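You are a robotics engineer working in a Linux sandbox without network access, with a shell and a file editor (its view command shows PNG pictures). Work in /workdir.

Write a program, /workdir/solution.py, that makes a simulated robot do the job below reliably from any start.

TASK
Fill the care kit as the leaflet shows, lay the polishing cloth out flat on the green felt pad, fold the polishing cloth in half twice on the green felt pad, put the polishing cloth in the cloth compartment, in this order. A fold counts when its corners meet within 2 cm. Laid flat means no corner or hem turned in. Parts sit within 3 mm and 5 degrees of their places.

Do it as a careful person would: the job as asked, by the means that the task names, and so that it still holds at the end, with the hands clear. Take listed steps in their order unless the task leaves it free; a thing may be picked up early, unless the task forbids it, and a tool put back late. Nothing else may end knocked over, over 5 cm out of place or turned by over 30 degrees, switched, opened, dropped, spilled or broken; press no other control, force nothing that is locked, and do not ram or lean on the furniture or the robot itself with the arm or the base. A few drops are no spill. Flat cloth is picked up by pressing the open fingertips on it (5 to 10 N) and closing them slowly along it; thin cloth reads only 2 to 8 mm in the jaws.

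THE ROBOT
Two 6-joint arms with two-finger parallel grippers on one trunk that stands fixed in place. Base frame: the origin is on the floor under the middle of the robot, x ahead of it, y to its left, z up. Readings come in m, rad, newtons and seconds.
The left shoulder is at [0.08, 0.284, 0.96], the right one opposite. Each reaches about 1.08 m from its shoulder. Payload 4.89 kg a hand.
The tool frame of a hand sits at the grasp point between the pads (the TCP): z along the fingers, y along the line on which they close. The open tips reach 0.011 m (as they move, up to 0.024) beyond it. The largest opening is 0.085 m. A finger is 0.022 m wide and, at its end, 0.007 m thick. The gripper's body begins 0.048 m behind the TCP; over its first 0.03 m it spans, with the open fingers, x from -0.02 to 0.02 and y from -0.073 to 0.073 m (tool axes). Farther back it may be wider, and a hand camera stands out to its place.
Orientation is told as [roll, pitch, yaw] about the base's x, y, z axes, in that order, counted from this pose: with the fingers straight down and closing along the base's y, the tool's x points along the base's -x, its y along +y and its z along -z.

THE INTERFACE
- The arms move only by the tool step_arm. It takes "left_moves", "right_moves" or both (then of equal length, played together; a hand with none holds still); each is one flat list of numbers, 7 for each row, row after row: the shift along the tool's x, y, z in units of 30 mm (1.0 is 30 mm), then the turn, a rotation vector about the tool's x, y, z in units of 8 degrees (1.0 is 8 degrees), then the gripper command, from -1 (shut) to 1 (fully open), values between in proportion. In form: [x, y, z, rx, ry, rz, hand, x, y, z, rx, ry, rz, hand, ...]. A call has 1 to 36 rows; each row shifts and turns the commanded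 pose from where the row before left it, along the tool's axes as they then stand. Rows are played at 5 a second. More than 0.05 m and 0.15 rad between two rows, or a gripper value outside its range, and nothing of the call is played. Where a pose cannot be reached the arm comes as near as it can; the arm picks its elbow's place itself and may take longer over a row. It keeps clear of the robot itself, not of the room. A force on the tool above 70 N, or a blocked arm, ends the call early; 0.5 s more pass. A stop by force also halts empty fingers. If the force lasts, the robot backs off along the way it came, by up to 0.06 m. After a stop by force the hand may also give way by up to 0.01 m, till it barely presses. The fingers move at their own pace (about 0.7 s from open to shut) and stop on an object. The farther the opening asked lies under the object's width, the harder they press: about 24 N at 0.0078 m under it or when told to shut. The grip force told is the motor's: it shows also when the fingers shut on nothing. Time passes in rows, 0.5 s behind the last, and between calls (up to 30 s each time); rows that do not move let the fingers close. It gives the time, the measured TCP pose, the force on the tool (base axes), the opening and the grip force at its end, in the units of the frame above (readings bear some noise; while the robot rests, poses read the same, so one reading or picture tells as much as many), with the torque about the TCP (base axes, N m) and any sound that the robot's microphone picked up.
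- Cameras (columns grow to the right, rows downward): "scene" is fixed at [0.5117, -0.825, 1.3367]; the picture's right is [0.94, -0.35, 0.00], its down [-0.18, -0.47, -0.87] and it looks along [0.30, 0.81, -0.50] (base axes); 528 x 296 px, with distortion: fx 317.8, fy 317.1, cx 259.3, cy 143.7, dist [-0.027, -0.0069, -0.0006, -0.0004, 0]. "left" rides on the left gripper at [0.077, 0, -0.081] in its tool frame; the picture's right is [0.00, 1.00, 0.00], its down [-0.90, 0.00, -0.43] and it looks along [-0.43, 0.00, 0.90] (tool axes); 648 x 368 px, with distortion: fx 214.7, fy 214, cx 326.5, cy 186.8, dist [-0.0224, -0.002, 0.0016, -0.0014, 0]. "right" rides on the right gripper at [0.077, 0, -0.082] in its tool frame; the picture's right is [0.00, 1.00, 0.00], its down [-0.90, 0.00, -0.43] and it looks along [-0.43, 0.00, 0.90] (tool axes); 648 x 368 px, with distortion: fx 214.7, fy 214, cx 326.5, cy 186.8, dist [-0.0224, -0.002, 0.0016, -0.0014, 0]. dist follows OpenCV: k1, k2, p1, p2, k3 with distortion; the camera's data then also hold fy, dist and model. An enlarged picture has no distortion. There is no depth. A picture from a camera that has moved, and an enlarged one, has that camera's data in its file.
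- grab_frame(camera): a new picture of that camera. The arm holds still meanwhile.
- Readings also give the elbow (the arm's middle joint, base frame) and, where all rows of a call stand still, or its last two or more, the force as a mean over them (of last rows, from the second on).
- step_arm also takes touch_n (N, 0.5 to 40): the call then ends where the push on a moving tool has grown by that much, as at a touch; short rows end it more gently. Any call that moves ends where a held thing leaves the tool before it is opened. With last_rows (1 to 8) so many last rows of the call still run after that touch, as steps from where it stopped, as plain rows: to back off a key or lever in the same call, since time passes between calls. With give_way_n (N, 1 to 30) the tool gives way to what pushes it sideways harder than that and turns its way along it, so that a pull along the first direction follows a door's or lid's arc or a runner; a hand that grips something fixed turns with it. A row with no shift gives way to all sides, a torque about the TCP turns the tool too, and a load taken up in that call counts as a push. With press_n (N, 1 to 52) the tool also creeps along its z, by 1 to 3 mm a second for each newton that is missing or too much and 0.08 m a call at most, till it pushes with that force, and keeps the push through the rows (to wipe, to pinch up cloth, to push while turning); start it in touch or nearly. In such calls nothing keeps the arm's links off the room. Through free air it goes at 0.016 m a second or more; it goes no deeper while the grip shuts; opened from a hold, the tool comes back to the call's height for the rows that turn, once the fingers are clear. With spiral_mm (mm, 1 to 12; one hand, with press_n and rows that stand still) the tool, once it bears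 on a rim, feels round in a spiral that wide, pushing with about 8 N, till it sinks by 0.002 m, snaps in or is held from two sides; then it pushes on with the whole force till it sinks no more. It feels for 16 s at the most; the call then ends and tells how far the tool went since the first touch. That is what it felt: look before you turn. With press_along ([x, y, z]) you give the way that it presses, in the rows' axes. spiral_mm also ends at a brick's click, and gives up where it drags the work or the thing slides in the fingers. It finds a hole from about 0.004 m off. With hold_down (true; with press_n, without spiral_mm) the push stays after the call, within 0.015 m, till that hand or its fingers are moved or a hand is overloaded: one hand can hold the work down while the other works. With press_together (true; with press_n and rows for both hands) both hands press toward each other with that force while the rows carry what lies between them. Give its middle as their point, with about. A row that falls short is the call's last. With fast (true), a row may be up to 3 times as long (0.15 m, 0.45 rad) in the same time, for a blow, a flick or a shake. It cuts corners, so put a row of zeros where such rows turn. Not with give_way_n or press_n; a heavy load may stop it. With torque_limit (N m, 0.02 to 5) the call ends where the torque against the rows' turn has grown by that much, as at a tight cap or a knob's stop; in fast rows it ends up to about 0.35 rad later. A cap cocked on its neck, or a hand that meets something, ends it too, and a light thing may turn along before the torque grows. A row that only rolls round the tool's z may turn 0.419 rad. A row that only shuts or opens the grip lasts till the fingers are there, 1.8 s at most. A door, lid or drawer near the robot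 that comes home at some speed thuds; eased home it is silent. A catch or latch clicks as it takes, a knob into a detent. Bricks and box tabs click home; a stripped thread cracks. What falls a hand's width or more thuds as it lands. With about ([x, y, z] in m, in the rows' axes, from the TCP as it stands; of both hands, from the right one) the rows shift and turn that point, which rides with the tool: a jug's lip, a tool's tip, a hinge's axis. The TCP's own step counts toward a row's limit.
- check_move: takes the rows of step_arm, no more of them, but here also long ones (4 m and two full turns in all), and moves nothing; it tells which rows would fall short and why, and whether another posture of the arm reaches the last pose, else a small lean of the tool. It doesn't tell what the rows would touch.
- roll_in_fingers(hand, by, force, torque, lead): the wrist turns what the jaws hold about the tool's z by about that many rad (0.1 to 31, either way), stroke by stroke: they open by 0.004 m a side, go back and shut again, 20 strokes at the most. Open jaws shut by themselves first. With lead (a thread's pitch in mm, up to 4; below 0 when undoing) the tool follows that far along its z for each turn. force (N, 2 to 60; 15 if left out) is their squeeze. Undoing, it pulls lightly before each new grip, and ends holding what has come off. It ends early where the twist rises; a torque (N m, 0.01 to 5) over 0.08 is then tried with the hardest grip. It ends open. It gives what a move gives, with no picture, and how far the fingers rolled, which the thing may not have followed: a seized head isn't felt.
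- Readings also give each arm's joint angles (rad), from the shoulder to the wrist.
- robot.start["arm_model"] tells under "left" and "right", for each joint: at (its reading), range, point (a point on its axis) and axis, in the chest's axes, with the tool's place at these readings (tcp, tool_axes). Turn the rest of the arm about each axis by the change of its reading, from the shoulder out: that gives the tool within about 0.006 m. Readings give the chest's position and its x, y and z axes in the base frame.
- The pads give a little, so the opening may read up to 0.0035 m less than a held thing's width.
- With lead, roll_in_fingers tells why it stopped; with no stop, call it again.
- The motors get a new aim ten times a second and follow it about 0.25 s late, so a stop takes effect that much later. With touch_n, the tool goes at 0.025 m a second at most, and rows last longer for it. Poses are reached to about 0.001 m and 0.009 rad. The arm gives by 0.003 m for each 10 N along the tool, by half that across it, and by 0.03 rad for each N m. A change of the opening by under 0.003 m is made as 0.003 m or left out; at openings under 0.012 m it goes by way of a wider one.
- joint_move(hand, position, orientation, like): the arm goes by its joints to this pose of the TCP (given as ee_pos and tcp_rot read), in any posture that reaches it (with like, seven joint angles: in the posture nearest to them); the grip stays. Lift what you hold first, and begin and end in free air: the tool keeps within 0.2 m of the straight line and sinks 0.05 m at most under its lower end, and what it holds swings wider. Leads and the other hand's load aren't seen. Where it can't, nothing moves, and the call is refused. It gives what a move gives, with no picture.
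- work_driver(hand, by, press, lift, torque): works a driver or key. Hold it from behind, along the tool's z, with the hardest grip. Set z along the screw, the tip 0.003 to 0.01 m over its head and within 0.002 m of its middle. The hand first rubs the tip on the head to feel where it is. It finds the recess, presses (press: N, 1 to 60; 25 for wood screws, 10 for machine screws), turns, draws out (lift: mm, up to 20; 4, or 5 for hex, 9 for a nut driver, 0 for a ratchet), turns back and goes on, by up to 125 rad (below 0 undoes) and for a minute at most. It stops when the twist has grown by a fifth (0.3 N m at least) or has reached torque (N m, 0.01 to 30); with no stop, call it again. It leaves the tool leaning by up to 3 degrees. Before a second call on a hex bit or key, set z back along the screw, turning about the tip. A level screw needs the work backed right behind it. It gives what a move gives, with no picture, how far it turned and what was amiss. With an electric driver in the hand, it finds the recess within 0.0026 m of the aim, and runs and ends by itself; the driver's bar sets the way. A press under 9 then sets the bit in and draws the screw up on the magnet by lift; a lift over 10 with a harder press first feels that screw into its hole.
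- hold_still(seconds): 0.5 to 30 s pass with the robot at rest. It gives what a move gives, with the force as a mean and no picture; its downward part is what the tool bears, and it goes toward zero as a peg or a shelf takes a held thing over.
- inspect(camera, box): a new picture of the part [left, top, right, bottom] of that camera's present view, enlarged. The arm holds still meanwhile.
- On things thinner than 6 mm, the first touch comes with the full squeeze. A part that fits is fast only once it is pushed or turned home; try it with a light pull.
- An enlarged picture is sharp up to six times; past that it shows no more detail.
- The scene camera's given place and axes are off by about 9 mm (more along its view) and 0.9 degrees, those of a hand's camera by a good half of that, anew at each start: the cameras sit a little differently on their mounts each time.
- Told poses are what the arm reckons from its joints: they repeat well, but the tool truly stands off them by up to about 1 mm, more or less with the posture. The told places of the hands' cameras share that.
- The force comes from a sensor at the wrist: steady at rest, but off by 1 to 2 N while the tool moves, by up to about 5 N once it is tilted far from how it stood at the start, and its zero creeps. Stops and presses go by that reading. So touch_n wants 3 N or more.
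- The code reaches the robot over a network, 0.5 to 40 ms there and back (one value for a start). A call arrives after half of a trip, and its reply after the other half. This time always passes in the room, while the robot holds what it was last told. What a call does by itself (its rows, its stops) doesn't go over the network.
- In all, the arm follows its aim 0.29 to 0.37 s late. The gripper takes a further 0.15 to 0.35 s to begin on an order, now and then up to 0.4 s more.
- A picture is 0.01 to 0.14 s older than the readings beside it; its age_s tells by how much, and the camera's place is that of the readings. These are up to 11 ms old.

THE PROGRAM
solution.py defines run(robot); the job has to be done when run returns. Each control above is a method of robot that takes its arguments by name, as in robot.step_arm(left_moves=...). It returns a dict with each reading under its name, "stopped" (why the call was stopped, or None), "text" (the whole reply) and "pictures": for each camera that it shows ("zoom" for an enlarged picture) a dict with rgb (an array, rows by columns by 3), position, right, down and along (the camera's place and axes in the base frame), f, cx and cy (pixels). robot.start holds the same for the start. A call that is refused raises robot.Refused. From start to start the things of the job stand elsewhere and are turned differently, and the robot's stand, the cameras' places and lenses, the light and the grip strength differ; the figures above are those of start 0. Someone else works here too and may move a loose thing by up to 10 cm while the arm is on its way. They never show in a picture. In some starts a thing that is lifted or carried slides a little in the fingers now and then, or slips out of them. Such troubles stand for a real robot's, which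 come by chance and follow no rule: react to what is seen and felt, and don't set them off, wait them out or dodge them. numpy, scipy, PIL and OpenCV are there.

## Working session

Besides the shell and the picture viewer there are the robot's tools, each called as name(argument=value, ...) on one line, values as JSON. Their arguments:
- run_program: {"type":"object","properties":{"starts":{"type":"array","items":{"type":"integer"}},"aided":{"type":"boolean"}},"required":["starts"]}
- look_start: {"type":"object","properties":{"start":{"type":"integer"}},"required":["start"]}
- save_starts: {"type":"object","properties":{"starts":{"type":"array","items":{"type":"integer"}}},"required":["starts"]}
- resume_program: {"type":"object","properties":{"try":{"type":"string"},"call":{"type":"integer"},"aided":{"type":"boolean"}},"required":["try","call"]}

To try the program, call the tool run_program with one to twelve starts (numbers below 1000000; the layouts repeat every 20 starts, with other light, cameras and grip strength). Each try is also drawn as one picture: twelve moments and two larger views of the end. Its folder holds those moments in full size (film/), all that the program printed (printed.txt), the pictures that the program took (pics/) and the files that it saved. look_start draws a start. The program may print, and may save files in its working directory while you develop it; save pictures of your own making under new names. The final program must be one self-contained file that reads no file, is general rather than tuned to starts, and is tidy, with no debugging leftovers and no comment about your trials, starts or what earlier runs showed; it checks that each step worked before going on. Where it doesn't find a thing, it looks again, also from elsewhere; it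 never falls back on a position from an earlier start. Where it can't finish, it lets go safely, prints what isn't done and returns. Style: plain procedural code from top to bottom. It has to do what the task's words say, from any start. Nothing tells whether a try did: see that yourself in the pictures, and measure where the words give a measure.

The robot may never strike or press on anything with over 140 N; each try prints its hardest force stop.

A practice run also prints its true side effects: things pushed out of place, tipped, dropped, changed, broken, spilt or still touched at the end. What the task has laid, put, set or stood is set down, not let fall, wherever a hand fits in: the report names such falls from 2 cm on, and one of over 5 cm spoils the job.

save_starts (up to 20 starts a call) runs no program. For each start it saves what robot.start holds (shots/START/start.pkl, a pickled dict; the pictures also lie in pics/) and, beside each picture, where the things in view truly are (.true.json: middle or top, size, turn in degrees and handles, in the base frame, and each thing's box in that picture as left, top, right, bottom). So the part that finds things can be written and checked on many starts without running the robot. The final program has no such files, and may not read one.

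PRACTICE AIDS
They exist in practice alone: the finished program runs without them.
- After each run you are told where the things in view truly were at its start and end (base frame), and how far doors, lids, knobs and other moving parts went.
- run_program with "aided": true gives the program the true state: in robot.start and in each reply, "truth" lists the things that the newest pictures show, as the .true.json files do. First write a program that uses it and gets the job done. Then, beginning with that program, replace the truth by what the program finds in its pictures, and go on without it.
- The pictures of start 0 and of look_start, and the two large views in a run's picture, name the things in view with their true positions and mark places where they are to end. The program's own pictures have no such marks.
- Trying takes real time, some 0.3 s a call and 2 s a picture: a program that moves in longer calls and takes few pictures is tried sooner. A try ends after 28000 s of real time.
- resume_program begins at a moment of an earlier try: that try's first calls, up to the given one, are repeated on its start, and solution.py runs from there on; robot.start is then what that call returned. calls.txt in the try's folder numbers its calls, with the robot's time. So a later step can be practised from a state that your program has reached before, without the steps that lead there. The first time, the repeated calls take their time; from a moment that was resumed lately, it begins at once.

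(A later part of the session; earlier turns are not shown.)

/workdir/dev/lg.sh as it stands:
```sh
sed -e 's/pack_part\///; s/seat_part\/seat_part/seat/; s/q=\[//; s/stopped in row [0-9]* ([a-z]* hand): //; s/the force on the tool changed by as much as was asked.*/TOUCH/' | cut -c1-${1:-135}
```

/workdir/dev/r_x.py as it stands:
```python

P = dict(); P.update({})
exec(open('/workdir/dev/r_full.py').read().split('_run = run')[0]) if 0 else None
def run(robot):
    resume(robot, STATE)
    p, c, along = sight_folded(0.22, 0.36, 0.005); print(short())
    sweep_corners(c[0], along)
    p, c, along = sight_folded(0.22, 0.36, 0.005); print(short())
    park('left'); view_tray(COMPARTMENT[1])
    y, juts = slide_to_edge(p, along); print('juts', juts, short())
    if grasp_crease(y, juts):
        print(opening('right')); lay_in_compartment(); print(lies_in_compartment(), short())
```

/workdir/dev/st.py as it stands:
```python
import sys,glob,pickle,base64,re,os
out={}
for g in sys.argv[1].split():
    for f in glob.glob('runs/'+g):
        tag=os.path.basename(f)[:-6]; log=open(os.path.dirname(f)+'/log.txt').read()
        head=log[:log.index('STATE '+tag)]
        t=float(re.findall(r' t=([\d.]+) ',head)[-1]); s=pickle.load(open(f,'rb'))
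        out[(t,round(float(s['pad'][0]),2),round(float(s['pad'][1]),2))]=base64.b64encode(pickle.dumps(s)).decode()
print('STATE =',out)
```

```bash
cd /workdir && cat src/20_vision.py src/30_find.py
```

```text
# ---------------------------------------------------------------- pictures and geometry

# How far a hand camera may sit off its told place (m) and axes (rad).
MOUNT_SPREAD = vec(0.003, 0.003, 0.008, 0.006, 0.006, 0.006)

# Colours as ranges of log(red / green), log(green / blue) and log(brightness), against the table's grey.
TONES = {
    "felt": ((-2.0, -0.13), (-0.1, 0.6), (-1.0, 2.0)),
    "pine": ((-0.04, 0.22), (0.10, 0.50), (0.45, 3.0)),
    "beech": ((0.06, 0.32), (0.17, 0.48), (0.55, 3.0)),
    "cork": ((0.17, 0.42), (0.27, 0.48), (0.45, 3.0)),
    "lacquer": ((-0.10, 0.185), (0.35, 3.0), (0.3, 3.0)),
    "yellow": ((-0.10, 0.30), (0.43, 3.0), (0.15, 3.0)),
    "brown": ((0.28, 1.00), (0.33, 2.0), (-0.3, 0.80)),
    "red": ((0.50, 2.00), (-0.02, 0.40), (-0.2, 2.0)),
    "black": ((-0.20, 0.25), (-0.20, 0.28), (-4.0, -0.55)),
    "black on pine": ((-0.30, 0.25), (-0.40, 0.12), (-4.0, 0.45)),
    "cloth": ((0.02, 0.45), (0.28, 3.0), (-0.9, 3.0)),
    "cloth on pine": ((-0.05, 0.45), (0.48, 3.0), (-0.9, 3.0)),
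    "table": ((-0.10, 0.12), (-0.10, 0.12), (-0.9, 0.45)),
}


def aimed(pic, mount):
    """The picture with its camera's place and axes corrected by a mount error."""
    axes = np.column_stack([pic["right"], pic["down"], pic["along"]])
    focal = vec(pic["f"], pic.get("fy", pic["f"]))
    return dict(pic, eye=pic["position"] + axes @ mount[:3], focal=focal,
                axes=axes @ Rotation.from_rotvec(mount[3:]).as_matrix())


def distorted(pic, xy):
    k1, k2, p1, p2, k3 = pic.get("dist", (0, 0, 0, 0, 0))
    x, y = xy[..., 0], xy[..., 1]
    r2 = np.minimum(x * x + y * y, 4.0)
    k = 1 + r2 * (k1 + r2 * (k2 + r2 * k3))
    return np.stack([x * k + 2 * p1 * x * y + p2 * (r2 + 2 * x * x),
                     y * k + 2 * p2 * x * y + p1 * (r2 + 2 * y * y)], -1)


def project(pic, points):
    local = (points - pic["eye"]) @ pic["axes"]
    xy = local[..., :2] / np.maximum(local[..., 2:], 1e-3)
    return distorted(pic, xy) * pic["focal"] + (pic["cx"], pic["cy"])


def rays(pic, pixels):
    seen = (np.asarray(pixels, float) - (pic["cx"], pic["cy"])) / pic["focal"]
    xy = seen
    for _ in range(6):
        xy = xy + seen - distorted(pic, xy)
    return np.concatenate([xy, np.ones_like(xy[..., :1])], -1) @ pic["axes"].T


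def on_level(pic, pixels, z):
    """Where the lines of sight through these pixels meet the height z."""
    ray = rays(pic, pixels)
    return pic["eye"] + ray * ((z - pic["eye"][2]) / np.minimum(ray[..., 2], -1e-3))[..., None]


def sample(pic, image, points):
    pixels = project(pic, points).astype(np.float32)
    flat = pixels.reshape(-1, pixels.shape[-2], 2)
    values = cv2.remap(image, flat[..., 0], flat[..., 1], cv2.INTER_LINEAR)
    return values.reshape(pixels.shape[:-1] + image.shape[2:])


def grid(centre, half, z, cell):
    """Points of a level square; rows run along x and columns along y."""
    steps = np.arange(-round(half / cell), round(half / cell) + 1) * cell
    x, y = np.meshgrid(centre[0] + steps, centre[1] + steps, indexing="ij")
    return np.stack([x, y, np.full_like(x, z)], -1)


def box_corners(low, high):
    return np.array([(x, y, z) for x in (low[0], high[0]) for y in (low[1], high[1]) for z in (low[2], high[2])])


def blot(pic, mask, points):
    pixels = np.clip(project(pic, points), -5000, 5000)
    cv2.fillConvexPoly(mask, cv2.convexHull(np.round(pixels).astype(np.int32)), 0)


def prepared(pic, hand, q, width):
    """A hand camera's picture, with its colours balanced and a mask of what the fingers leave free."""
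    pic = aimed(pic, S["mount"][hand])
    free = np.ones(pic["rgb"].shape[:2], np.float32)
    for low, high in finger_boxes(width):
        for side in (1, -1):
            corners = box_corners(np.subtract(low, 0.003), np.add(high, 0.003)) * (1, side, 1)
            blot(pic, free, q[:3] + corners @ tool_axes(q).T)
    colour = cv2.GaussianBlur(pic["rgb"].astype(np.float32), (0, 0), 0.7) + 4
    light = colour.mean(-1)
    dim = (free > 0) & (light > 30) & (light < 140)
    if hand not in S["grey"]:
        plain = dim & (np.ptp(colour, axis=-1) < 0.3 * light) & (colour[..., 1] < 1.12 * colour[..., 0])
        S["grey"][hand] = np.median(colour[plain], 0)
    relative = np.log(colour / S["grey"][hand])
    tones = np.dstack([relative[..., 0] - relative[..., 1], relative[..., 1] - relative[..., 2], relative.max(-1)])
    plain = dim & (np.abs(tones[..., :2]).max(-1) < 0.08)
    level = np.median(tones[..., 2][plain]) if plain.mean() > 0.03 else 0.0
    tones[..., 2] -= level
    burnt_out = colour[..., :2] > 250
    tones[..., :2] = np.where(burnt_out, np.maximum(tones[..., :2], (0.08, 0.14)), tones[..., :2])
    lost_red = (burnt_out[..., :1] & ~burnt_out[..., 1:]) * np.float32((0.15, 0, 0))
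    balanced = np.exp(relative - level).astype(np.float32)
    return dict(pic, free=free, tones=tones.astype(np.float32), lost_red=lost_red, balanced=balanced, hand=hand)


def likeness(pic, tone):
    """For each pixel, from 0 to 1, how well it has this colour."""
    low, high = np.transpose(TONES[tone])
    inside = np.minimum(pic["tones"] + pic["lost_red"] - low, high - pic["tones"]) / (0.06, 0.08, 0.2)
    return np.clip(inside.min(-1) + 0.5, 0, 1).astype(np.float32)


def mix(pic, red, green, blue):
    return pic["balanced"] @ np.float32((red, green, blue))


def look(hand, at=None, size=None):
    """A picture from a hand; with a point and a size (m), an enlarged one of that place."""
    if at is None:
        pic = S["robot"].grab_frame(camera=hand)["pictures"][hand]
    else:
        q = here(hand)
        axes = tool_axes(q)
        eye, view, lens, (rows, columns, _) = S["camera"][hand]
        camera = dict(lens, position=q[:3] + axes @ eye)
        camera.update(zip(("right", "down", "along"), (axes @ view).T))
        camera = aimed(camera, S["mount"][hand])
        rim = project(camera, at + size / 2 * np.array([heading(a) for a in np.arange(8) * np.pi / 4]))
        low = np.clip(rim.min(0), 0, (columns - 60, rows - 40))
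        high = np.clip(rim.max(0), low + (60, 40), (columns, rows))
        pic = S["robot"].inspect(camera=hand, box=[int(v) for v in (*low, *high)])["pictures"]["zoom"]
    return prepared(pic, hand, here(hand), opening(hand))


def plan_view(pics, tone, centre, half, heights, cell, unseen=0.0, strict=False):
    """Map of where a colour stands at these heights; if strict, in every picture that sees the place."""
    least, total, count = 1.0, 0.0, 0
    for pic in pics:
        image = np.dstack([likeness(pic, tone) * pic["free"], pic["free"]])
        layer = np.mean([sample(pic, image, grid(centre, half, z, cell)) for z in heights], 0)
        seen = layer[..., 1] > 0.45
        share = layer[..., 0] / np.maximum(layer[..., 1], 0.85)
        least, total, count = np.minimum(least, np.where(seen, share, 1)), total + seen * share, count + seen
    mean = total / np.maximum(count, 1)
    return np.where(count > 0, (least + mean) / 2 * (count / len(pics)) ** 0.6 if strict else mean, unseen)


def best_match(plan, centre, cell, size, yaws, border, allowed=None):
    """Where a disc (size: diameter) or rectangle (size: two sides) stands out best on a map."""
    reach = int((np.linalg.norm(size) / 2 + border) / cell) + 2
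    local = grid((0, 0), reach * cell, 0, cell)
    best = (-1.0, None, 0.0)
    for yaw in yaws:
        if np.size(size) == 1:
            beyond = np.linalg.norm(local, axis=-1) - size / 2
        else:
            beyond = (np.abs(local @ turn(yaw))[..., :2] - np.divide(size, 2)).max(-1)
        inside, ring = beyond < 0, (beyond > 0) & (beyond < border)
        kernel = (inside / inside.sum() - ring / ring.sum()).astype(np.float32)
        score = cv2.filter2D(plan.astype(np.float32), -1, kernel, borderType=cv2.BORDER_CONSTANT)
        if allowed is not None:
            score[~allowed] = -1
        index = np.unravel_index(score.argmax(), score.shape)
        if score[index] > best[0]:
            best = (float(score[index]), centre[:2] + (vec(*index) - plan.shape[0] // 2) * cell, yaw)
    return best


def snap(pic, image, points, normals, reach):
    """Along each normal, the offset at which the image falls most steeply, and by how much."""
    offsets = np.linspace(-reach, reach, 41)
    lines = points[:, None] + offsets[None, :, None] * normals[:, None]
    profile = sample(pic, image, lines)
    pixel = np.linalg.norm(points - pic["eye"], axis=1).mean() / pic["focal"][0]
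    slope = -ndimage.gaussian_filter1d(profile, max(1.0, 0.7 * pixel / (reach / 20)), order=1, mode="nearest")
    best = np.clip(slope.argmax(1), 1, 39)
    index = np.arange(len(points))
    before, peak, after = slope[index, best - 1], slope[index, best], slope[index, best + 1]
    fine = np.clip(0.5 * (before - after) / np.minimum(before - 2 * peak + after, -1e-9), -1, 1)
    span = int(np.clip(2.5 * pixel / (reach / 20), 4, 15))
    fall = profile[index, np.maximum(best - span, 0)] - profile[index, np.minimum(best + span, 40)]
    usable = (sample(pic, pic["free"], lines).min(1) > 0.99) & (best > 1) & (best < 39)
    return offsets[best] + fine * reach / 20, np.where(usable, fall, 0.0)


def rectangle_edges(centre, size, z, spacing=0.008, margin=0.004):
    """Points along a level rectangle, with their outward normals."""
    points, normals = [], []
    for k in range(4):
        out, along = heading(k * QUARTER), heading((k + 1) * QUARTER)
        half = size[(k + 1) % 2] / 2 - margin
        for t in np.linspace(-half, half, int(2 * half / spacing) + 2):
            points.append(at_height(centre, z) + out * size[k % 2] / 2 + along * t)
            normals.append(out)
    return np.array(points), np.array(normals)


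def circle_edges(centre, diameter, z, count=24):
    normals = np.array([heading(a) for a in np.arange(count) * 2 * np.pi / count])
    return at_height(centre, z) + normals * diameter / 2, normals


def placed(place, points):
    """Points of a thing that stands at place = [x, y, z, yaw], in the base frame."""
    return place[:3] + points @ turn(place[3]).T


def block_outline(pic, place, size, spacing=0.008):
    """The edges of a block that stand out against the table: its top's far ones and its foot's near ones."""
    points, normals = rectangle_edges((0, 0), size, size[2], spacing)
    facing = ((pic["eye"] - placed(place, points)) * (normals @ turn(place[3]).T)).sum(1) > 0
    points[facing, 2] = 0
    return points, normals


def fit_edges(pics, place, model, reaches, free=(0, 1, 3), calibrate=False):
    """Move a thing's model till its edges lie on those in the pictures.

    model(pic, place) lists (image, points, normals, least fall) in the thing's own frame. With
    calibrate, the camera's mount error is fitted as well. Returns the place and the share of
    the edge points that were met.
    """
    place, free, hand = np.array(place, float), list(free), pics[0]["hand"]
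    mount, met = S["mount"][hand], 0.0
    for reach in reaches:
        found, asked = [], 0
        for pic in pics:
            pic = aimed(pic, mount)
            for image, points, normals, least in model(pic, place):
                world, outward = placed(place, points), normals @ turn(place[3]).T
                offset, fall = snap(pic, image, world, outward, reach)
                good = fall > least
                asked += (sample(pic, pic["free"], world[None])[0] > 0.99).sum()
                pixels = project(pic, world + offset[:, None] * outward)
                found.append((pic, points[good], normals[good], pixels[good]))
        if sum(len(f[1]) for f in found) < 8:
            return place, 0.0

        def misfit(x):
            trial = place.copy()
            trial[free] = x[:len(free)]
            out = []
            for pic, points, normals, pixels in found:
                world = placed(trial, points)
                seen = on_level(aimed(pic, x[len(free):] if calibrate else mount), pixels, world[:, 2])
                out.append(((seen - world) * (normals @ turn(trial[3]).T)).sum(1))
            return np.concatenate(out)

        x = np.r_[place[free], mount] if calibrate else place[free]
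        prior = np.r_[np.zeros(len(free)), 0.0015 / MOUNT_SPREAD][:len(x)]
        error = misfit(x)
        slopes = np.column_stack([(misfit(x + 1e-4 * e) - error) / 1e-4 for e in np.eye(len(x))])
        change = np.zeros(len(x))
        for scale in np.geomspace(reach, max(reach / 8, 0.0005), 8):
            weight = 1 / (1 + ((error + slopes @ change) / scale) ** 2) ** 2
            normal = slopes.T @ (slopes * weight[:, None]) + np.diag(prior ** 2 + 1e-6)
            change = -np.linalg.solve(normal, slopes.T @ (weight * error) + prior ** 2 * x)
        x = x + change
        place[free] = x[:len(free)]
        mount = x[len(free):] if calibrate else mount
        met = (np.abs(misfit(x)) < 0.0012).sum() / max(asked, 1)
    S["mount"][hand] = mount
    return place, met


# ---------------------------------------------------------------- the pad, the tray and the parts

PAD_SIZE = (0.346, 0.346, 0.003)
TRAY_SIZE = (0.202, 0.342, 0.034)
TRAY_FLOOR = 0.006
TRAY_PLATE = 0.022
TRAY_WALL = 0.006
COMPARTMENT = vec(0, 0.07, TRAY_FLOOR)
TRAY_BAYS = (((0, 0.07), (0.19, 0.19)), ((0, -0.098), (0.19, 0.134)))
PLAY = 0.002

# The parts in the leaflet's order. size: diameter or sides; shape: heights with the share of that size
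# there; shown: the rings of that shape that bear its colour; tone: that colour, and the heights at
# which to look for it; hold: height of the fingertips on the part; width: what the jaws close on.
STICK = dict(size=0.018, shape=((0, 1), (0.052, 1), (0.062, 0.67)), shown=(0, 1, 2),
             levels=(0.010, 0.020, 0.030, 0.040, 0.050), hold=0.034, width=0.018)
PARTS = {
    "wax tin": dict(size=0.056, shape=((0, 1), (0.023, 1), (0.030, 1)), shown=(1, 2),
                    tone="lacquer", levels=(0.030,), hold=0.019, width=0.056),
    "cork block": dict(size=(0.080, 0.050), shape=((0, 1), (0.030, 1)), shown=(0, 1),
                       tone="cork", levels=(0.030,), hold=0.019, width=0.050),
    "wax brush": dict(size=0.044, shape=((0, 1), (0.021, 1), (0.032, 1), (0.036, 0.64), (0.060, 0.64)), shown=(1, 2),
                      tone="beech", levels=(0.022, 0.032), hold=0.041, width=0.028),
    "oil bottle": dict(size=0.034, shape=((0, 1), (0.061, 1), (0.075, 0.62), (0.091, 0.62)), shown=(0, 1),
                       tone="brown", levels=(0.056, 0.064), hold=0.040, width=0.034),
    "red wax stick": dict(STICK, tone="red"),
    "yellow wax stick": dict(STICK, tone="yellow"),
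    "black wax stick": dict(STICK, tone="black"),
}

# For each colour, how well a part has to stand out, and the mix of red, green and blue that shows its edge.
LEAST_MATCH = {"lacquer": 0.29, "yellow": 0.12, "cork": 0.42, "beech": 0.32, "brown": 0.2, "red": 0.3, "black": 0.12}
EDGE_MIX = {"lacquer": (1, 0, -0.6), "yellow": (1, 0, -0.6), "cork": (1, 0, -0.6), "beech": (1, 0, -0.6),
            "brown": (2, 0, -1.7), "red": (2, -2, 0), "black": (-0.6, -0.6, -0.6)}

# The pockets in the tray's own frame.
POCKETS = {
    "wax tin": (0.058, -0.070), "cork block": (-0.030, -0.068), "wax brush": (0.060, -0.135),
    "oil bottle": (0.004, -0.135), "red wax stick": (-0.076, -0.151),
    "yellow wax stick": (-0.076, -0.113), "black wax stick": (-0.043, -0.132),
}


def height_of(name):
    return PARTS[name]["shape"][-1][0]


def outline(size, z, centre=(0, 0)):
    if np.size(size) == 1:
        return circle_edges(centre, size, z, 32)
    return rectangle_edges(centre, size, z, spacing=0.006)


def pad_model(pic, place):
    return [(mix(pic, -1, 1, 0), *block_outline(pic, place, PAD_SIZE), 0.08)]


def tray_model(pic, place):
    """The tray's outline where it is plain to see, the inner edges of its rims and its empty pockets."""
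    wood = mix(pic, 0, 0, 1.1)
    points, normals = block_outline(pic, place, TRAY_SIZE)
    toward = (pic["eye"] - place[:3]) @ turn(place[3]) - points
    side_face = TRAY_SIZE[2] * (toward * normals).sum(1) / toward[:, 2]
    plain = (side_face < 0.0005) | (side_face > 0.012)
    edges = [(wood, points[plain], normals[plain], 0.3)]
    edges += [(-wood, *rectangle_edges(centre, size, TRAY_SIZE[2]), 0.15) for centre, size in TRAY_BAYS]
    for name, centre in POCKETS.items():
        if name not in S["packed"]:
            edges.append((-wood, *outline(np.add(PARTS[name]["size"], PLAY), TRAY_PLATE, centre), 0.09))
    return edges


def find_pad(pic, table):
    """The pad's place, from one picture; its known size tells the table's height."""
    centre, cell = pic["eye"][:2] + (0.2, 0), 0.004
    for _ in range(2):
        plan = plan_view([pic], "felt", centre, 0.6, [table], cell, unseen=0.35)
        score, spot, yaw = best_match(plan, centre, cell, PAD_SIZE[:2], np.radians(range(-30, 31, 3)), 0.03)
        if score < 0.45:
            return None
        place, met = fit_edges([pic], vec(*spot, table, yaw), pad_model, (0.02, 0.01, 0.005), (0, 1, 2, 3))
        table = place[2]
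    return place if met > 0.35 else None


def table_ends(pics, start, way, across):
    """How far the table's top goes on from a point, along lines that lie side by side."""
    ahead = np.arange(0.008, 0.6, 0.001)
    lines = start + across[:, None, None] * np.cross(UP, way) + ahead[None, :, None] * way
    ends = []
    for pic in pics:
        seen = sample(pic, pic["free"], lines) > 0.99
        top = seen & (sample(pic, likeness(pic, "table"), lines) > 0.5)
        beyond = ndimage.binary_opening(seen & ~top, np.ones((1, 5)))
        room = ndimage.binary_opening(~top, np.ones((1, 90)), border_value=1)
        edge = (beyond & room)[:, 1:] & top[:, :-1]
        ends += list(ahead[1:][edge.argmax(1)][edge.any(1)])
    return np.median(ends) if len(ends) > 8 else None


def find_tray(pics, near, half):
    """The tray's place near a point. Which end has the pockets is told while they are empty, and then kept."""
    cell, z = 0.003, S["table"] + TRAY_SIZE[2]
    plan = plan_view(pics, "pine", near, half + 0.22, [z], cell, unseen=0.4)
    allowed = np.abs(grid((0, 0), half + 0.22, 0, cell)).max(-1) < half
    score, spot, yaw = best_match(plan, near, cell, TRAY_SIZE[:2], np.radians(range(-45, 46, 3)), 0.02, allowed)
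    yaws = [yaw, yaw + np.pi] if S["tray"] is None else [S["tray"][3] + wrap(yaw - S["tray"][3], np.pi)]
    fits = [fit_edges(pics, vec(*spot, S["table"], yaw), tray_model, (0.016, 0.008, 0.004, 0.003)) for yaw in yaws]
    place, met = max(fits, key=lambda fit: fit[1])
    return place if score > 0.15 and met > (0.3 if S["tray"] is None else 0.5) else None


def part_rings(name, rings=None, margin=0.0):
    """Points round a part at close heights, in its own frame, with their outward normals."""
    part = PARTS[name]
    heights, shares = np.transpose([part["shape"][k] for k in rings] if rings else part["shape"])
    levels = np.unique(np.r_[heights, np.arange(heights[0], heights[-1], 0.006)])
    found = [outline(np.multiply(part["size"], np.interp(z, heights, shares)) + 2 * margin, z) for z in levels]
    return np.concatenate([f[0] for f in found]), np.concatenate([f[1] for f in found])


def part_points(name, place, margin=0.0):
    return placed(place, part_rings(name, margin=margin)[0])


def without(pics, shapes):
    """The pictures with these convex things masked out."""
    pics = [dict(pic, free=pic["free"].copy()) for pic in pics]
    for pic in pics:
        for points in shapes:
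            blot(pic, pic["free"], points)
    return pics


def tray_points(margin=0.0):
    half = np.divide(TRAY_SIZE, 2) + margin
    return placed(S["tray"], box_corners((-half[0], -half[1], 0), (half[0], half[1], TRAY_SIZE[2])))


def foot_height(spot):
    on_pad = np.abs((at_height(spot, 0) - S["pad"][:3]) @ turn(S["pad"][3]))[:2].max() < PAD_SIZE[0] / 2
    return S["table"] + on_pad * PAD_SIZE[2]


def match_part(pics, name, centre, half, cell=0.002, foot=None, tone=None):
    """The best place for an upright part near a point, and how well it stands out there."""
    part = PARTS[name]
    span = half + np.max(part["size"])
    slim = np.max(part["size"]) < 0.02
    heights = (foot or S["table"]) + vec(*part["levels"])
    plan = plan_view(pics, tone or part["tone"], centre, span, heights, cell, strict=slim)
    cells = grid(centre, span, 0, cell)
    allowed = np.abs(cells[..., :2] - centre[:2]).max(-1) <= half
    allowed &= (cells[..., 0] > S["edge"]) & (cells[..., 0] < S["tray"][0] + 0.15) & (cells[..., 1] > S["end"])
    yaws = [0.0] if np.size(part["size"]) == 1 else np.radians(range(-90, 90, 6))
    score, spot, yaw = best_match(plan, centre, cell, part["size"], yaws, 0.008, allowed)
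    return score, None if spot is None else vec(*spot, foot or foot_height(spot), yaw)


def part_model(name):
    points, normals = part_rings(name, PARTS[name]["shown"])

    def model(pic, place):
        pixels = project(pic, placed(place, points))
        hull = ConvexHull(pixels).equations
        depth = -(pixels @ hull[:, :2].T + hull[:, 2]).max(1)
        on_outline = depth < 0.0002 * pic["focal"][0] / np.linalg.norm(place[:3] - pic["eye"])
        return [(mix(pic, *EDGE_MIX[PARTS[name]["tone"]]), points[on_outline], normals[on_outline], 0.15)]
    return model


def fit_part(pic, name, place):
    free = (0, 1) if np.size(PARTS[name]["size"]) == 1 else (0, 1, 3)
    return fit_edges([pic], place, part_model(name), (0.006, 0.003, 0.002), free)


def pocket_place(name):
    return vec(*placed(S["tray"], vec(*POCKETS[name], TRAY_FLOOR)), S["tray"][3])


def packed_shapes(margin=0.003):
    return [part_points(name, pocket_place(name), margin) for name in S["packed"]]


def loose_shapes(but=None, margin=0.003):
    return [part_points(name, place, margin) for name, place in S["loose"].items() if name != but]


def other_things(name):
    """What to mask out when looking for a part; for a black one also the shadows round the others' feet."""
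    shapes = [tray_points(0.003)] + packed_shapes() + loose_shapes(name)
    if PARTS[name]["tone"] == "black":
        wide = [tray_points(0.012)] + loose_shapes(name, 0.012)
        shapes += [points[points[:, 2] < S["table"] + 0.005] for points in wide]
    return shapes


def spot_parts(pics, centre, half):
    """Note where the loose parts stand, the large ones first so that they are not taken for small ones."""
    S["loose"] = {}
    for name in sorted(PARTS, key=lambda name: -np.max(PARTS[name]["size"])):
        if name not in S["packed"]:
            score, place = match_part(without(pics, other_things(name)), name, centre, half)
            if score > LEAST_MATCH[PARTS[name]["tone"]]:
                S["loose"][name] = place


def parts_unmoved(pic):
    """Refine the places of the loose parts in a picture. False if one of them has gone from its place."""
    for name, place in S["loose"].items():
        masked = without([pic], other_things(name))[0]
        if sample(masked, masked["free"], part_points(name, place)[None]).mean() > 0.6:
            score, found = match_part([masked], name, place, 0.03, 0.001)
            if score < 0.8 * LEAST_MATCH[PARTS[name]["tone"]]:
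                return False
            S["loose"][name] = found
    return True
```

```bash
cd /workdir && cat mk.sh dev/x.sh dev/dbg.py; ls dev; cat dev/r_full.py 2>/dev/null | head -120
```

```text
#!/bin/bash
cd /workdir; cat src/*.py dev/dbg.py > solution.py; [ -n "$2" ] && python3 dev/st.py "$2" >> solution.py; cat dev/$1.py >> solution.py; python3 -m py_compile solution.py
#!/bin/bash
# x.sh template 'params' state
cd /workdir; python3 -c "
import sys; open('dev/r_x.py','w').write(open('dev/$1.tpl').read().replace('PARAMS', sys.argv[1]))" "$2"; ./mk.sh r_x "$3"

# ---- dev helpers
import pickle, time, sys, traceback
D = dict(n=0, calls=0, truth={}, t0=time.time())
def log(*a):
    with open('log.txt', 'a') as f: print(*a, file=f)
def r3(v, k=4): return np.round(np.array(v, float), k).tolist()
def who():
    return '/'.join([f.name for f in traceback.extract_stack()[:-2] if f.name not in ('follow', 'move', '<module>', 'run', 'look', 'call', 'wrapped', '<lambda>', '<listcomp>','<dictcomp>') and f.filename == who.__code__.co_filename][-2:])
class Spy:
    def __init__(s, robot): s.r = robot; s.start = robot.start; s.Refused = robot.Refused
    def __getattr__(s, name):
        def call(**kw):
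            r = getattr(s.r, name)(**kw); D['calls'] += 1
            D['truth'].update({t['name']: t for t in r.get('truth') or []})
            if name in ('grab_frame', 'inspect'):
                pic = dict(list(r['pictures'].values())[0]); h = kw['camera']; pic.update(hand=h, truth=r.get('truth'))
                if h in HANDS: pic.update(q=here(h), width=opening(h))
                pic['S'] = {k: v for k, v in S.items() if k not in ('robot', 'now') and not callable(v)}
                D['n'] += 1; D['last'] = r.get('truth'); tag = f"{D['n']:03d}_{who().split('/')[-1]}"
                pickle.dump(pic, open(tag + '.pkl', 'wb')); log(f"#{D['calls']} PIC {tag} {h}")
            else:
                old = S['now']; S['now'] = r
                for h in HANDS:
                    if h + '_moves' in kw or kw.get('hand') == h:
                        extra = [l[:160] for l in r['text'].split('\n') if not l.startswith(('chest', 'left joints', 'right joints', 'left_', 'right_', 't:', 'stopped'))]
                        log(f"#{D['calls']} t={r['t']:.1f} {who()} {h[0]} q={r3(here(h))} F={r[h+'_wrist_force']} w={r[h+'_width']}", (r['stopped'] or '')[:90], extra or '')
                S['now'] = old
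            return r
        return call
def keep(tag): pickle.dump({k: v for k, v in S.items() if k not in ('robot', 'now') and not callable(v)}, open(f'{tag}.state', 'wb')); log('STATE', tag, D['calls'])
def hook(name, after):
    f = globals()[name]
    def wrapped(*a, **k):
        out = f(*a, **k)
        try: after(out, *a, **k)
        except Exception as e: log('hook', name, repr(e))
        return out
    globals()[name] = wrapped
def seen(name): return {t['name']: t for t in D.get('last') or []}.get(name)
hook('fit_part', lambda o, pic, n, pl: log('   fit', n, r3(o[0]), round(o[1], 2), 'err', seen(n) and r3((o[0][:2] - seen(n)['centre'][:2]) * 1000, 1), seen(n) and seen(n)['centre']))
hook('track_tray', lambda o, *a: log('   tray', o, r3(S['tray']), [(t['name'], t.get('centre'), t.get('yaw')) for t in D.get('last') or [] if 'tray' in t['name'] or (t['name'] in PARTS and t['name'] not in S['loose'] and t['name'] not in S['packed'])]))
hook('spot_parts', lambda o, *a: log('   spot', {n: round(apart(p, D['truth'][n]['centre']) * 1000) if n in D['truth'] else r3(p) for n, p in S['loose'].items()}))
hook('plan_grasp', lambda o, *a: log('   plan', o and {k: round(float(v), 3) for k, v in o.items()}))
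hook('survey', lambda o: (log('   survey', {k: r3(S[k]) for k in ('pad', 'tray', 'edge', 'table')}, {h: r3(S['mount'][h] * 1000, 1) for h in HANDS}), keep('survey')))
def spy(tag, at=None, size=0.5):
    pic = D.get('scene')
    if pic is None: pic = D['scene'] = dict(position=vec(0.5117,-0.825,1.3367), right=vec(.94,-.35,0), down=vec(-.18,-.47,-.87), along=vec(.3,.81,-.5))
    at = vec(S['pad'][0]-0.12, S['pad'][1]-0.03, 0.76) if at is None else at
    d = at - pic['position']; z = d @ pic['along']; u = 318*(d@pic['right'])/z+259; v = 317*(d@pic['down'])/z+144; s = 318*size/z/2
    r = S['robot'].r.inspect(camera='scene', box=[int(max(0,u-s*1.4)), int(max(0,v-s*0.8)), int(min(528,u+s*1.4)), int(min(296,v+s*0.8))]); D['calls'] += 1; D['n'] += 1
    pickle.dump(dict(rgb=r['pictures']['zoom']['rgb'][::-1,::-1]), open(f"{D['n']:03d}_spy_{tag}.pkl", 'wb'))
    t = {t['name']: t for t in r.get('truth') or []}.get('polishing cloth'); log(f"#{D['calls']} SPY", tag, t and (t['own_corners'], t['top_z'], t['lies_open']))
def cl():
    t = seen('polishing cloth'); return t and (t['own_corners'], t['top_z'], t['lies_open'])
hook('cloth_points', lambda o, *a, **k: cl() and log('   cloth', cl(), gaps(seen('polishing cloth'))))
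def resume(robot, state):
    import base64
    now = robot.start if 'left_ee_pos' in robot.start else robot.step_arm(left_moves=[0]*6+[-1])
    key = min(state, key=lambda k: abs(k[0] + 1 - now['t'])); log('resume', key, now['t'])
    S.clear(); S.update(pickle.loads(base64.b64decode(state[key]))); S['robot'] = Spy(robot); S['now'] = now
    for h in HANDS: S['grip'][h] = 0 if opening(h) < 0.01 else opening(h)
def quick(robot):
    begin(Spy(robot)); T = {t['name']: t for t in robot.start['truth']}; p = T['green felt pad']['top']
    S.update(pad=vec(p[0], p[1], 0.74, 0), table=0.74, edge=p[0] - 0.2, tray=vec(p[0] + 0.067, p[1] - 0.385, 0.74, 0), packed=[], loose={}, end=-0.6)
    c = T['cork block']['centre']; D['seed'] = int(robot.start['pictures']['scene']['rgb'].sum()) % 100000
def peek(cam='scene', box=(100, 90, 300, 210), tag=None):
    r = S['robot'].r.inspect(camera=cam, box=list(box)); D['calls'] += 1
    if tag: D['n'] += 1; pickle.dump(dict(rgb=r['pictures']['zoom']['rgb'][::-1,::-1]), open(f"{D['n']:03d}_spy_{tag}.pkl", 'wb'))
    return {t['name']: t for t in r.get('truth') or []}.get('polishing cloth')
def gaps(t):
    c = np.array(t['own_corners']); d = np.linalg.norm(c[:, None] - c, axis=-1) * 1000
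    return sorted(np.round(d[np.triu_indices(4, 1)]).astype(int).tolist())
def order():
    c = np.array(seen('polishing cloth')['own_corners']); m = c.mean(0)
    S['order'] = [int(np.argmax((c - m) @ heading((k + 0.5) * QUARTER))) for k in range(4)]
def signed(t=None, skew=0.0):
    """NL-FL, NR-FR, FR-FL in strip axes (along, across), mm"""
    t = t or seen('polishing cloth'); c = np.array(t['own_corners'])[S['order']] @ turn(skew) * 1000
    return dict(far=r3(c[0] - c[3], 0), near=r3(c[1] - c[2], 0), flap=r3(((c[1] + c[2]) - (c[0] + c[3])) / 2, 0), gaps=gaps(t), top=t['top_z'], open=t['lies_open'])
def spy_pinch():
    for h, i, j in (('left', 0, 3), ('right', 1, 2)):
        t = peek() if h == 'left' else t
        if t:
            d = np.linalg.norm((np.array(t['own_corners'])[S['order']] - here(h)[:3])[:, :2], axis=1) * 1000
            print('   pinch', h, 'top', round(d[i]), 'bottom', round(d[j]), 'w', opening(h))
hook('wing_spans', lambda o, *a: log('   spans', r3(o, 3)))
hook('corners_of', lambda o, p: log('   corners', r3(o[0][:, :2], 3), 'blunt', round(o[1], 3), 'area', round(area(p) / SIDE ** 2, 3)))
def raw(t=None):
    t = t or peek(); return t and np.round(np.array(t['own_corners'])[S['order']] * 1000).astype(int).tolist()
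def short(t=None):
    d = signed(t); return [[int(v) for v in d[k]] for k in ('far', 'near', 'flap')] + ['max', max(d['gaps']) if max(d['gaps']) < 200 else d['gaps'][1]]
def side(tag, at, size=0.1):
    pic = look('left', at, size)
base.py
d1.py
dbg.py
e1.py
e10.py
e11.py
e12.py
e13.py
e14.py
e15.py
e16.py
e17.py
e18.py
e19.py
e2.py
e20.py
e21.py
e22.py
e23.py
e3.py
e4.py
e5.py
e6.py
e7.py
e8.py
e9.py
fold_flip_v1.py
k1.py
k2.py
k3.py
k4.py
k5.py
k6.py
kin.py
lg.sh
m1.py
m4.py
mm.py
mp.py
off.py
ov.py
pk.py
pp.py
r_chk.py
r_cloth.py
r_draws.py
r_f.py
r_full.py
r_kit.py
r_p.py
r_spread.py
r_stow.py
r_stow.tpl
r_w.py
r_x.py
src_061
st.py
t1.py
t10.py
t11.py
t2.py
t3.py
t4.py
t5.py
t6.py
t7.py
t7b.py
t8.py
t9.py
tone.py
tone2.py
tr.py
tvs.py
v.sh
vis.py
x.sh
x1.tpl
x2.tpl
x3.tpl
x4.tpl
x5.tpl
x6.tpl
x7.tpl
x8.tpl

def _held(name, grasp):
    t = seen(name)
    if t:
        e = (vec(*t['centre']) - held_place(name, grasp)[:3] - height_of(name) / 2 * UP) * 1000
        log('   held', name, r3(e, 1), t.get('yaw'))
        if np.abs(e).max() > 3: log('   ! held', name, r3(e, 1))
_seat = seat_part
def seat_part(name, grasp, probes):
    _held(name, grasp); D['probes'] = 0; ok = _seat(name, grasp, probes)
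    D.setdefault('pr', []).append(D['probes'])
    if not ok: log('   ! seat failed', name)
    return ok
hook('lower_onto', lambda o, *a: D.update(probes=D.get('probes', 0) + 1))
hook('sight_tray', lambda o, *a: S['packed'] and log('   ! sight_tray', r3(o)))
def _kit(o):
    keep('kit'); T = D['truth']; tr = T['care kit tray']; place = vec(*tr['centre'][:2], 0.74, np.radians(tr['yaw'] + 90))
    e = {n: np.linalg.norm(vec(*T[n]['centre']) - placed(place, vec(*POCKETS[n], TRAY_FLOOR + height_of(n) / 2))) for n in PARTS}
    log('   = kit', round(S['now']['t']), 'probes', ''.join(map(str, D.get('pr', []))), 'worst', round(max(e.values()) * 1000))
hook('fill_kit', _kit)
hook('draw_onto_pad', lambda o, *a: D.update(draws=D.get('draws', 0) + 1))
hook('stroke', lambda o, *a: D.update(strokes=D.get('strokes', 0) + 1))
def _flat(o):
    if seen('polishing cloth'): order()
    keep('flat'); log('   = flat', o is not None, 'draws', D.get('draws'), 'strokes', D.get('strokes'), cl() and (cl()[1:], gaps(seen('polishing cloth'))))
hook('smoothed_corners', _flat)
hook('pinch', lambda o, p: log('   = pinch', o, [opening(h) for h in p]))
hook('grasp_hem', lambda o, *a: log('   = hem', o, [opening(h) for h in HANDS]))
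hook('grasp_crease', lambda o, *a: log('   = crease', o, opening('right')))
def _neat(o, points, along, length, width):
    sides = (np.ptp(points @ along), np.ptp(points @ leftward(along))); tag = 'strip' if length > 0.2 else 'packet'
    keep(tag); log('   =', tag, o, r3(sides, 3), round(area(points) / np.prod(sides), 3), seen('polishing cloth') and short())
hook('is_neat', _neat)
hook('slide_to_edge', lambda o, *a: log('   = slid', round(o[1], 3), S['robot'].r.start.get('truth') and short(peek(box=(60, 70, 330, 230)))))
hook('lies_in_compartment', lambda o: log('   = end', o, seen('polishing cloth') and short()))
def report():
    for l in open('log.txt'):
        l = l.rstrip()
        if l.startswith(('   !', '   =', 'hook')): print(l.strip()[:150].replace('np.float64', ''))
        elif 'stopped in' in l and 'as was asked' not in l or 'left the tool' in l or ('TOUCH' in l or 'as was asked' in l) and ('pick_part' in l or 'drag' in l): print('!', l[:45], l[l.find(' w='):][:70])
    print(round(S['now']['t']), round(time.time() - D['t0']))
_run = run
def run(robot):
    try: _run(Spy(robot))
    finally: report()
```

```bash
cd /workdir && sed -n '/STATE kit/,$p' runs/085_start139/log.txt | dev/lg.sh 170 | head -120; ls runs/085_start139/*.pkl | tail -12
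```

```text
STATE kit 127
   = kit 186 probes 1111111 worst 2
#128 t=189.3 spread_cloth/watch_pad r 0.4025, -0.0548, 1.0174, -0.0011, 0.0055, 0.344] F=[-0.4, 0.2, 0.2] w=0.0  
#129 t=191.9 spread_cloth/sight_cloth l 0.7918, 0.4446, 1.009, 0.009, 0.0, -0.002] F=[-0.4, 0.4, -0.3] w=0.0  
#130 PIC 035_sight_cloth left
   cloth ([[0.825, 0.445, 0.742], [0.858, 0.377, 0.748], [1.022, 0.483, 0.741], [0.915, 0.553, 0.741]], 0.801, 0.28) [76, 128, 141, 185, 195, 201]
#131 t=194.9 spread_cloth/sight_cloth l 0.7943, 0.1666, 1.0089, 0.009, 0.0, -0.002] F=[-0.6, 0.3, 0.0] w=0.0  
#132 PIC 036_sight_cloth left
   cloth ([[0.825, 0.445, 0.742], [0.858, 0.377, 0.748], [1.022, 0.483, 0.741], [0.915, 0.553, 0.741]], 0.801, 0.28) [76, 128, 141, 185, 195, 201]
#133 t=198.3 grasp_tip/look_down l 0.9537, 0.4388, 0.8811, -0.002, 0.023, 0.002] F=[-0.3, 0.5, -0.2] w=0.0  
#134 PIC 037_look_down left
   cloth ([[0.825, 0.445, 0.742], [0.858, 0.377, 0.748], [1.022, 0.483, 0.741], [0.915, 0.553, 0.741]], 0.801, 0.28) [76, 128, 141, 185, 195, 201]
#135 t=202.6 spread_cloth/grasp_tip l 0.841, 0.3917, 0.7528, 0.7594, 0.4728, 0.4606] F=[-0.4, 0.1, 1.2] w=0.0279  
#136 t=204.2 spread_cloth/grasp_tip l 0.8702, 0.4202, 0.7477, 0.763, 0.4828, 0.4617] F=[-1.2, -0.1, 1.0] w=0.0279  
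#137 t=206.3 grasp_tip/set_grip l 0.8701, 0.4201, 0.7478, 0.763, 0.4828, 0.4617] F=[-1.2, -0.1, 1.0] w=0.002  
#138 t=214.2 draw_onto_pad/hang_before_edge l 0.2637, 0.3153, 0.9542, -1.368, -0.1599, 0.7777] F=[-0.5, 0.3, 1.6] w=0.002  
#139 t=215.2 draw_onto_pad/hang_before_edge l 0.2641, 0.3148, 0.8879, -1.368, -0.1603, 0.7797] F=[-0.8, 0.1, 1.5] w=0.002  
#140 t=217.5 draw_onto_pad/hang_before_edge l 0.3488, 0.3159, 0.764, -1.368, -0.1599, 0.7777] F=[-0.6, 0.1, 1.4] w=0.002  
#141 t=225.4 draw_onto_pad/drag l 0.5224, 0.3145, 0.7592, -1.3709, -0.1513, 0.7744] F=[-0.8, 0.0, 1.4] w=0.002  
#142 t=231.1 draw_onto_pad/drag l 0.6389, 0.3149, 0.7597, -1.3732, -0.1497, 0.6799] F=[-4.0, -0.3, 2.4] w=0.0023 TOUCH
#143 t=234.0 draw_onto_pad/drag l 0.5778, 0.315, 0.9235, -1.3723, -0.1369, 0.6722] F=[-0.4, 0.2, 0.7] w=0.002  
#144 t=235.6 draw_onto_pad/drag l 0.5943, 0.3155, 0.9367, -1.3679, -0.1525, 0.6833] F=[-0.8, 0.0, 0.7] w=0.002  
#145 t=238.3 draw_onto_pad/drag l 0.6265, 0.3142, 0.7599, -1.3769, -0.1463, 0.6847] F=[-0.8, 0.1, 1.7] w=0.002  
#146 t=239.9 draw_onto_pad/drag l 0.6397, 0.3147, 0.7603, -1.3788, -0.1498, 0.6698] F=[-4.3, 0.3, 1.9] w=0.0023 TOUCH
#147 t=243.3 draw_onto_pad/drag l 0.5212, 0.3151, 0.9734, -1.3763, -0.1444, 0.6636] F=[-0.7, 0.1, 0.9] w=0.002  
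#148 t=245.0 draw_onto_pad/drag l 0.5331, 0.3155, 0.993, -1.3785, -0.1484, 0.67] F=[-0.7, 0.0, 1.0] w=0.002  
#149 t=248.5 draw_onto_pad/drag l 0.6277, 0.3148, 0.7597, -1.3785, -0.1484, 0.67] F=[-0.4, 0.1, 1.4] w=0.002  
#150 t=250.0 draw_onto_pad/drag l 0.6394, 0.3147, 0.7601, -1.3818, -0.1532, 0.657] F=[-4.3, 0.3, 3.4] w=0.0023 TOUCH
#151 t=254.3 draw_onto_pad/drag l 0.4506, 0.3141, 1.0044, -1.3799, -0.1469, 0.6581] F=[-0.4, 0.3, 0.8] w=0.002  
#152 t=255.9 draw_onto_pad/drag l 0.4579, 0.3152, 1.0257, -1.3799, -0.1469, 0.6581] F=[-1.0, -0.2, 1.2] w=0.002  
#153 t=260.0 draw_onto_pad/drag l 0.6258, 0.3139, 0.7587, -1.3795, -0.1552, 0.6545] F=[-0.7, -0.1, 1.1] w=0.002  
#154 t=261.6 draw_onto_pad/drag l 0.6393, 0.314, 0.7588, -1.3839, -0.1621, 0.6423] F=[-4.2, -0.5, 3.2] w=0.0023 TOUCH
#155 t=266.3 draw_onto_pad/drag l 0.4013, 0.3144, 1.0113, -1.3819, -0.1562, 0.6453] F=[-0.6, 0.1, 1.1] w=0.002  
#156 t=268.0 draw_onto_pad/drag l 0.4035, 0.3136, 1.0331, -1.384, -0.1612, 0.6374] F=[-0.7, 0.4, 0.4] w=0.002  
#157 t=272.7 draw_onto_pad/drag l 0.6282, 0.3154, 0.7588, -1.3812, -0.1608, 0.6444] F=[-1.0, 0.3, 1.5] w=0.002  
#158 t=280.5 draw_onto_pad/hang_before_edge l 0.2641, 0.3166, 1.0551, 1.5642, -0.0069, -0.801] F=[-0.5, -0.2, -1.3] w=0.002  
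#159 t=281.6 draw_onto_pad/hang_before_edge l 0.2642, 0.3163, 1.0056, 1.565, -0.0046, -0.801] F=[-0.1, 0.0, -1.5] w=0.002  ["left hand out of reach, approached as far as 
#160 t=282.5 draw_onto_pad/hang_before_edge l 0.266, 0.3165, 1.0036, 1.565, -0.0046, -0.801] F=[-0.7, 0.0, -1.4] w=0.002  ["left hand out of reach, approached as far as t
#161 t=290.4 draw_onto_pad/drag l 0.3872, 0.3137, 0.8763, 1.5722, -0.0005, -0.801] F=[-0.5, 0.2, -1.7] w=0.002  
#162 t=298.2 draw_onto_pad/drag l 0.5145, 0.3116, 0.7591, 1.5698, -0.0032, -0.789] F=[-0.7, 0.3, -1.6] w=0.002  
#163 t=306.1 draw_onto_pad/drag l 0.6941, 0.3115, 0.7591, 1.5697, 0.001, -0.647] F=[-1.6, 0.6, -0.2] w=0.0023  
#164 t=314.0 draw_onto_pad/drag l 0.8741, 0.3104, 0.759, 1.5675, 0.0002, -0.499] F=[-0.7, 0.3, -0.3] w=0.002  
#165 PIC 038_wing_spans right
   cloth ([[0.77, 0.247, 0.744], [0.806, 0.224, 0.744], [0.623, 0.277, 0.689], [0.623, 0.293, 0.693]], 0.766, 0.41) [16, 43, 160, 162, 198, 202]
   spans [0.16, 0.182]
#166 t=322.1 draw_onto_pad/drag l 0.9534, 0.1686, 0.7594, 1.1218, 0.0129, -0.2801] F=[-0.8, 1.0, -0.2] w=0.002  
#167 t=328.1 draw_onto_pad/drag l 0.9638, 0.0489, 0.7563, 0.7871, 0.2275, -0.1895] F=[-0.6, 2.1, 2.9] w=0.002  
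#168 t=332.2 spread_cloth/lay_corner_down l 0.983, 0.0286, 0.8272, 0.7814, 0.3465, -0.2498] F=[-0.5, 0.5, -0.5] w=0.032  
#169 t=334.9 lay_corner_down/stroke l 0.9534, 0.0583, 0.7577, 0.0004, 0.2555, -0.1036] F=[-0.5, 0.3, 0.0] w=0.0  
#170 t=336.4 lay_corner_down/stroke l 0.9545, 0.0592, 0.7482, 0.001, 0.2627, -0.1111] F=[-0.6, 0.5, 1.4] w=0.0 TOUCH
#171 t=337.9 lay_corner_down/stroke l 0.965, 0.0491, 0.748, 0.0012, 0.2627, -0.1091] F=[-1.8, 1.6, 4.3] w=0.0  
#172 t=339.3 lay_corner_down/stroke l 0.9654, 0.0479, 0.8453, 0.0001, 0.2998, -0.1212] F=[-0.4, 0.3, 0.0] w=0.0  
#173 t=341.2 smoothed_corners/look_down l 0.844, 0.1644, 1.0394, -0.0, 0.002, -0.005] F=[-0.2, 0.3, -0.3] w=0.0  
#174 PIC 039_look_down left
   cloth ([[0.886, 0.077, 0.745], [0.871, 0.048, 0.744], [0.789, 0.265, 0.744], [0.796, 0.25, 0.745]], 0.764, 0.44) [17, 33, 195, 212, 215, 232]
STATE flat 174
   = flat False draws 2 strokes 1 ((0.764, 0.44), [17, 33, 195, 212, 215, 232])
#175 t=344.8 leave/park l 0.3824, 0.5241, 0.9925, -0.0, -0.004, 0.004] F=[-0.2, 0.0, 0.2] w=0.0  
#176 t=347.2 leave/park r 0.3837, -0.3349, 0.9889, -0.0, 0.0, 0.006] F=[0.3, 0.4, -0.7] w=0.0  
runs/085_start139/028_pick_part.pkl
runs/085_start139/029_pack_part.pkl
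runs/085_start139/030_pick_part.pkl
runs/085_start139/031_pack_part.pkl
runs/085_start139/032_pick_part.pkl
runs/085_start139/033_pack_part.pkl
runs/085_start139/034_look_down.pkl
runs/085_start139/035_sight_cloth.pkl
runs/085_start139/036_sight_cloth.pkl
runs/085_start139/037_look_down.pkl
runs/085_start139/038_wing_spans.pkl
runs/085_start139/039_look_down.pkl
```

```bash
cd /workdir && cat dev/mp.py; python3 dev/mp.py 3 560 '085_start139/03[5-9]*'; ls runs/085_start139 runs/085_start139/film | head -80
```

```text
import cv2,numpy as np,sys,glob,pickle
# usage: mp.py cols width glob...   (pkl pictures, turned upright)
cols=int(sys.argv[1]); W=int(sys.argv[2]); ims=[]
for g in sys.argv[3:]:
    for f in sorted(glob.glob('runs/'+g+'.pkl')):
        im=np.ascontiguousarray(pickle.load(open(f,'rb'))['rgb'][::-1,::-1,::-1]); h,w=im.shape[:2]
        im=cv2.resize(im,(W,int(W*368/648)),interpolation=cv2.INTER_AREA); cv2.putText(im,f[5:-4].replace('_start',' '),(3,12),0,0.4,(255,0,255)); ims.append(im)
while len(ims)%cols: ims.append(ims[0]*0)
cv2.imwrite('v/a.png',np.vstack([np.hstack(ims[i:i+cols]) for i in range(0,len(ims),cols)]))
runs/085_start139:
001_sight_pad.pkl
002_survey.pkl
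003_sight_tray.pkl
004_survey.pkl
005_survey.pkl
006_survey.pkl
007_survey.pkl
008_survey.pkl
009_survey.pkl
010_overview.pkl
011_overview.pkl
012_pick_part.pkl
013_pack_part.pkl
014_pick_part.pkl
015_pack_part.pkl
016_pick_part.pkl
017_sight_tray.pkl
018_overview.pkl
019_overview.pkl
020_pick_part.pkl
021_sight_tray.pkl
022_overview.pkl
023_overview.pkl
024_pick_part.pkl
025_pack_part.pkl
026_pick_part.pkl
027_pack_part.pkl
028_pick_part.pkl
029_pack_part.pkl
030_pick_part.pkl
031_pack_part.pkl
032_pick_part.pkl
033_pack_part.pkl
034_look_down.pkl
035_sight_cloth.pkl
036_sight_cloth.pkl
037_look_down.pkl
038_wing_spans.pkl
039_look_down.pkl
calls.txt
film
film.png
flat.state
kit.state
log.txt
pics
printed.txt
solution.py
survey.state

runs/085_start139/film:
00_0s.png
01_19s.png
02_43s.png
03_61s.png
04_77s.png
05_104s.png
06_128s.png
07_161s.png
08_189s.png
09_231s.png
10_298s.png
11_347s.png
```

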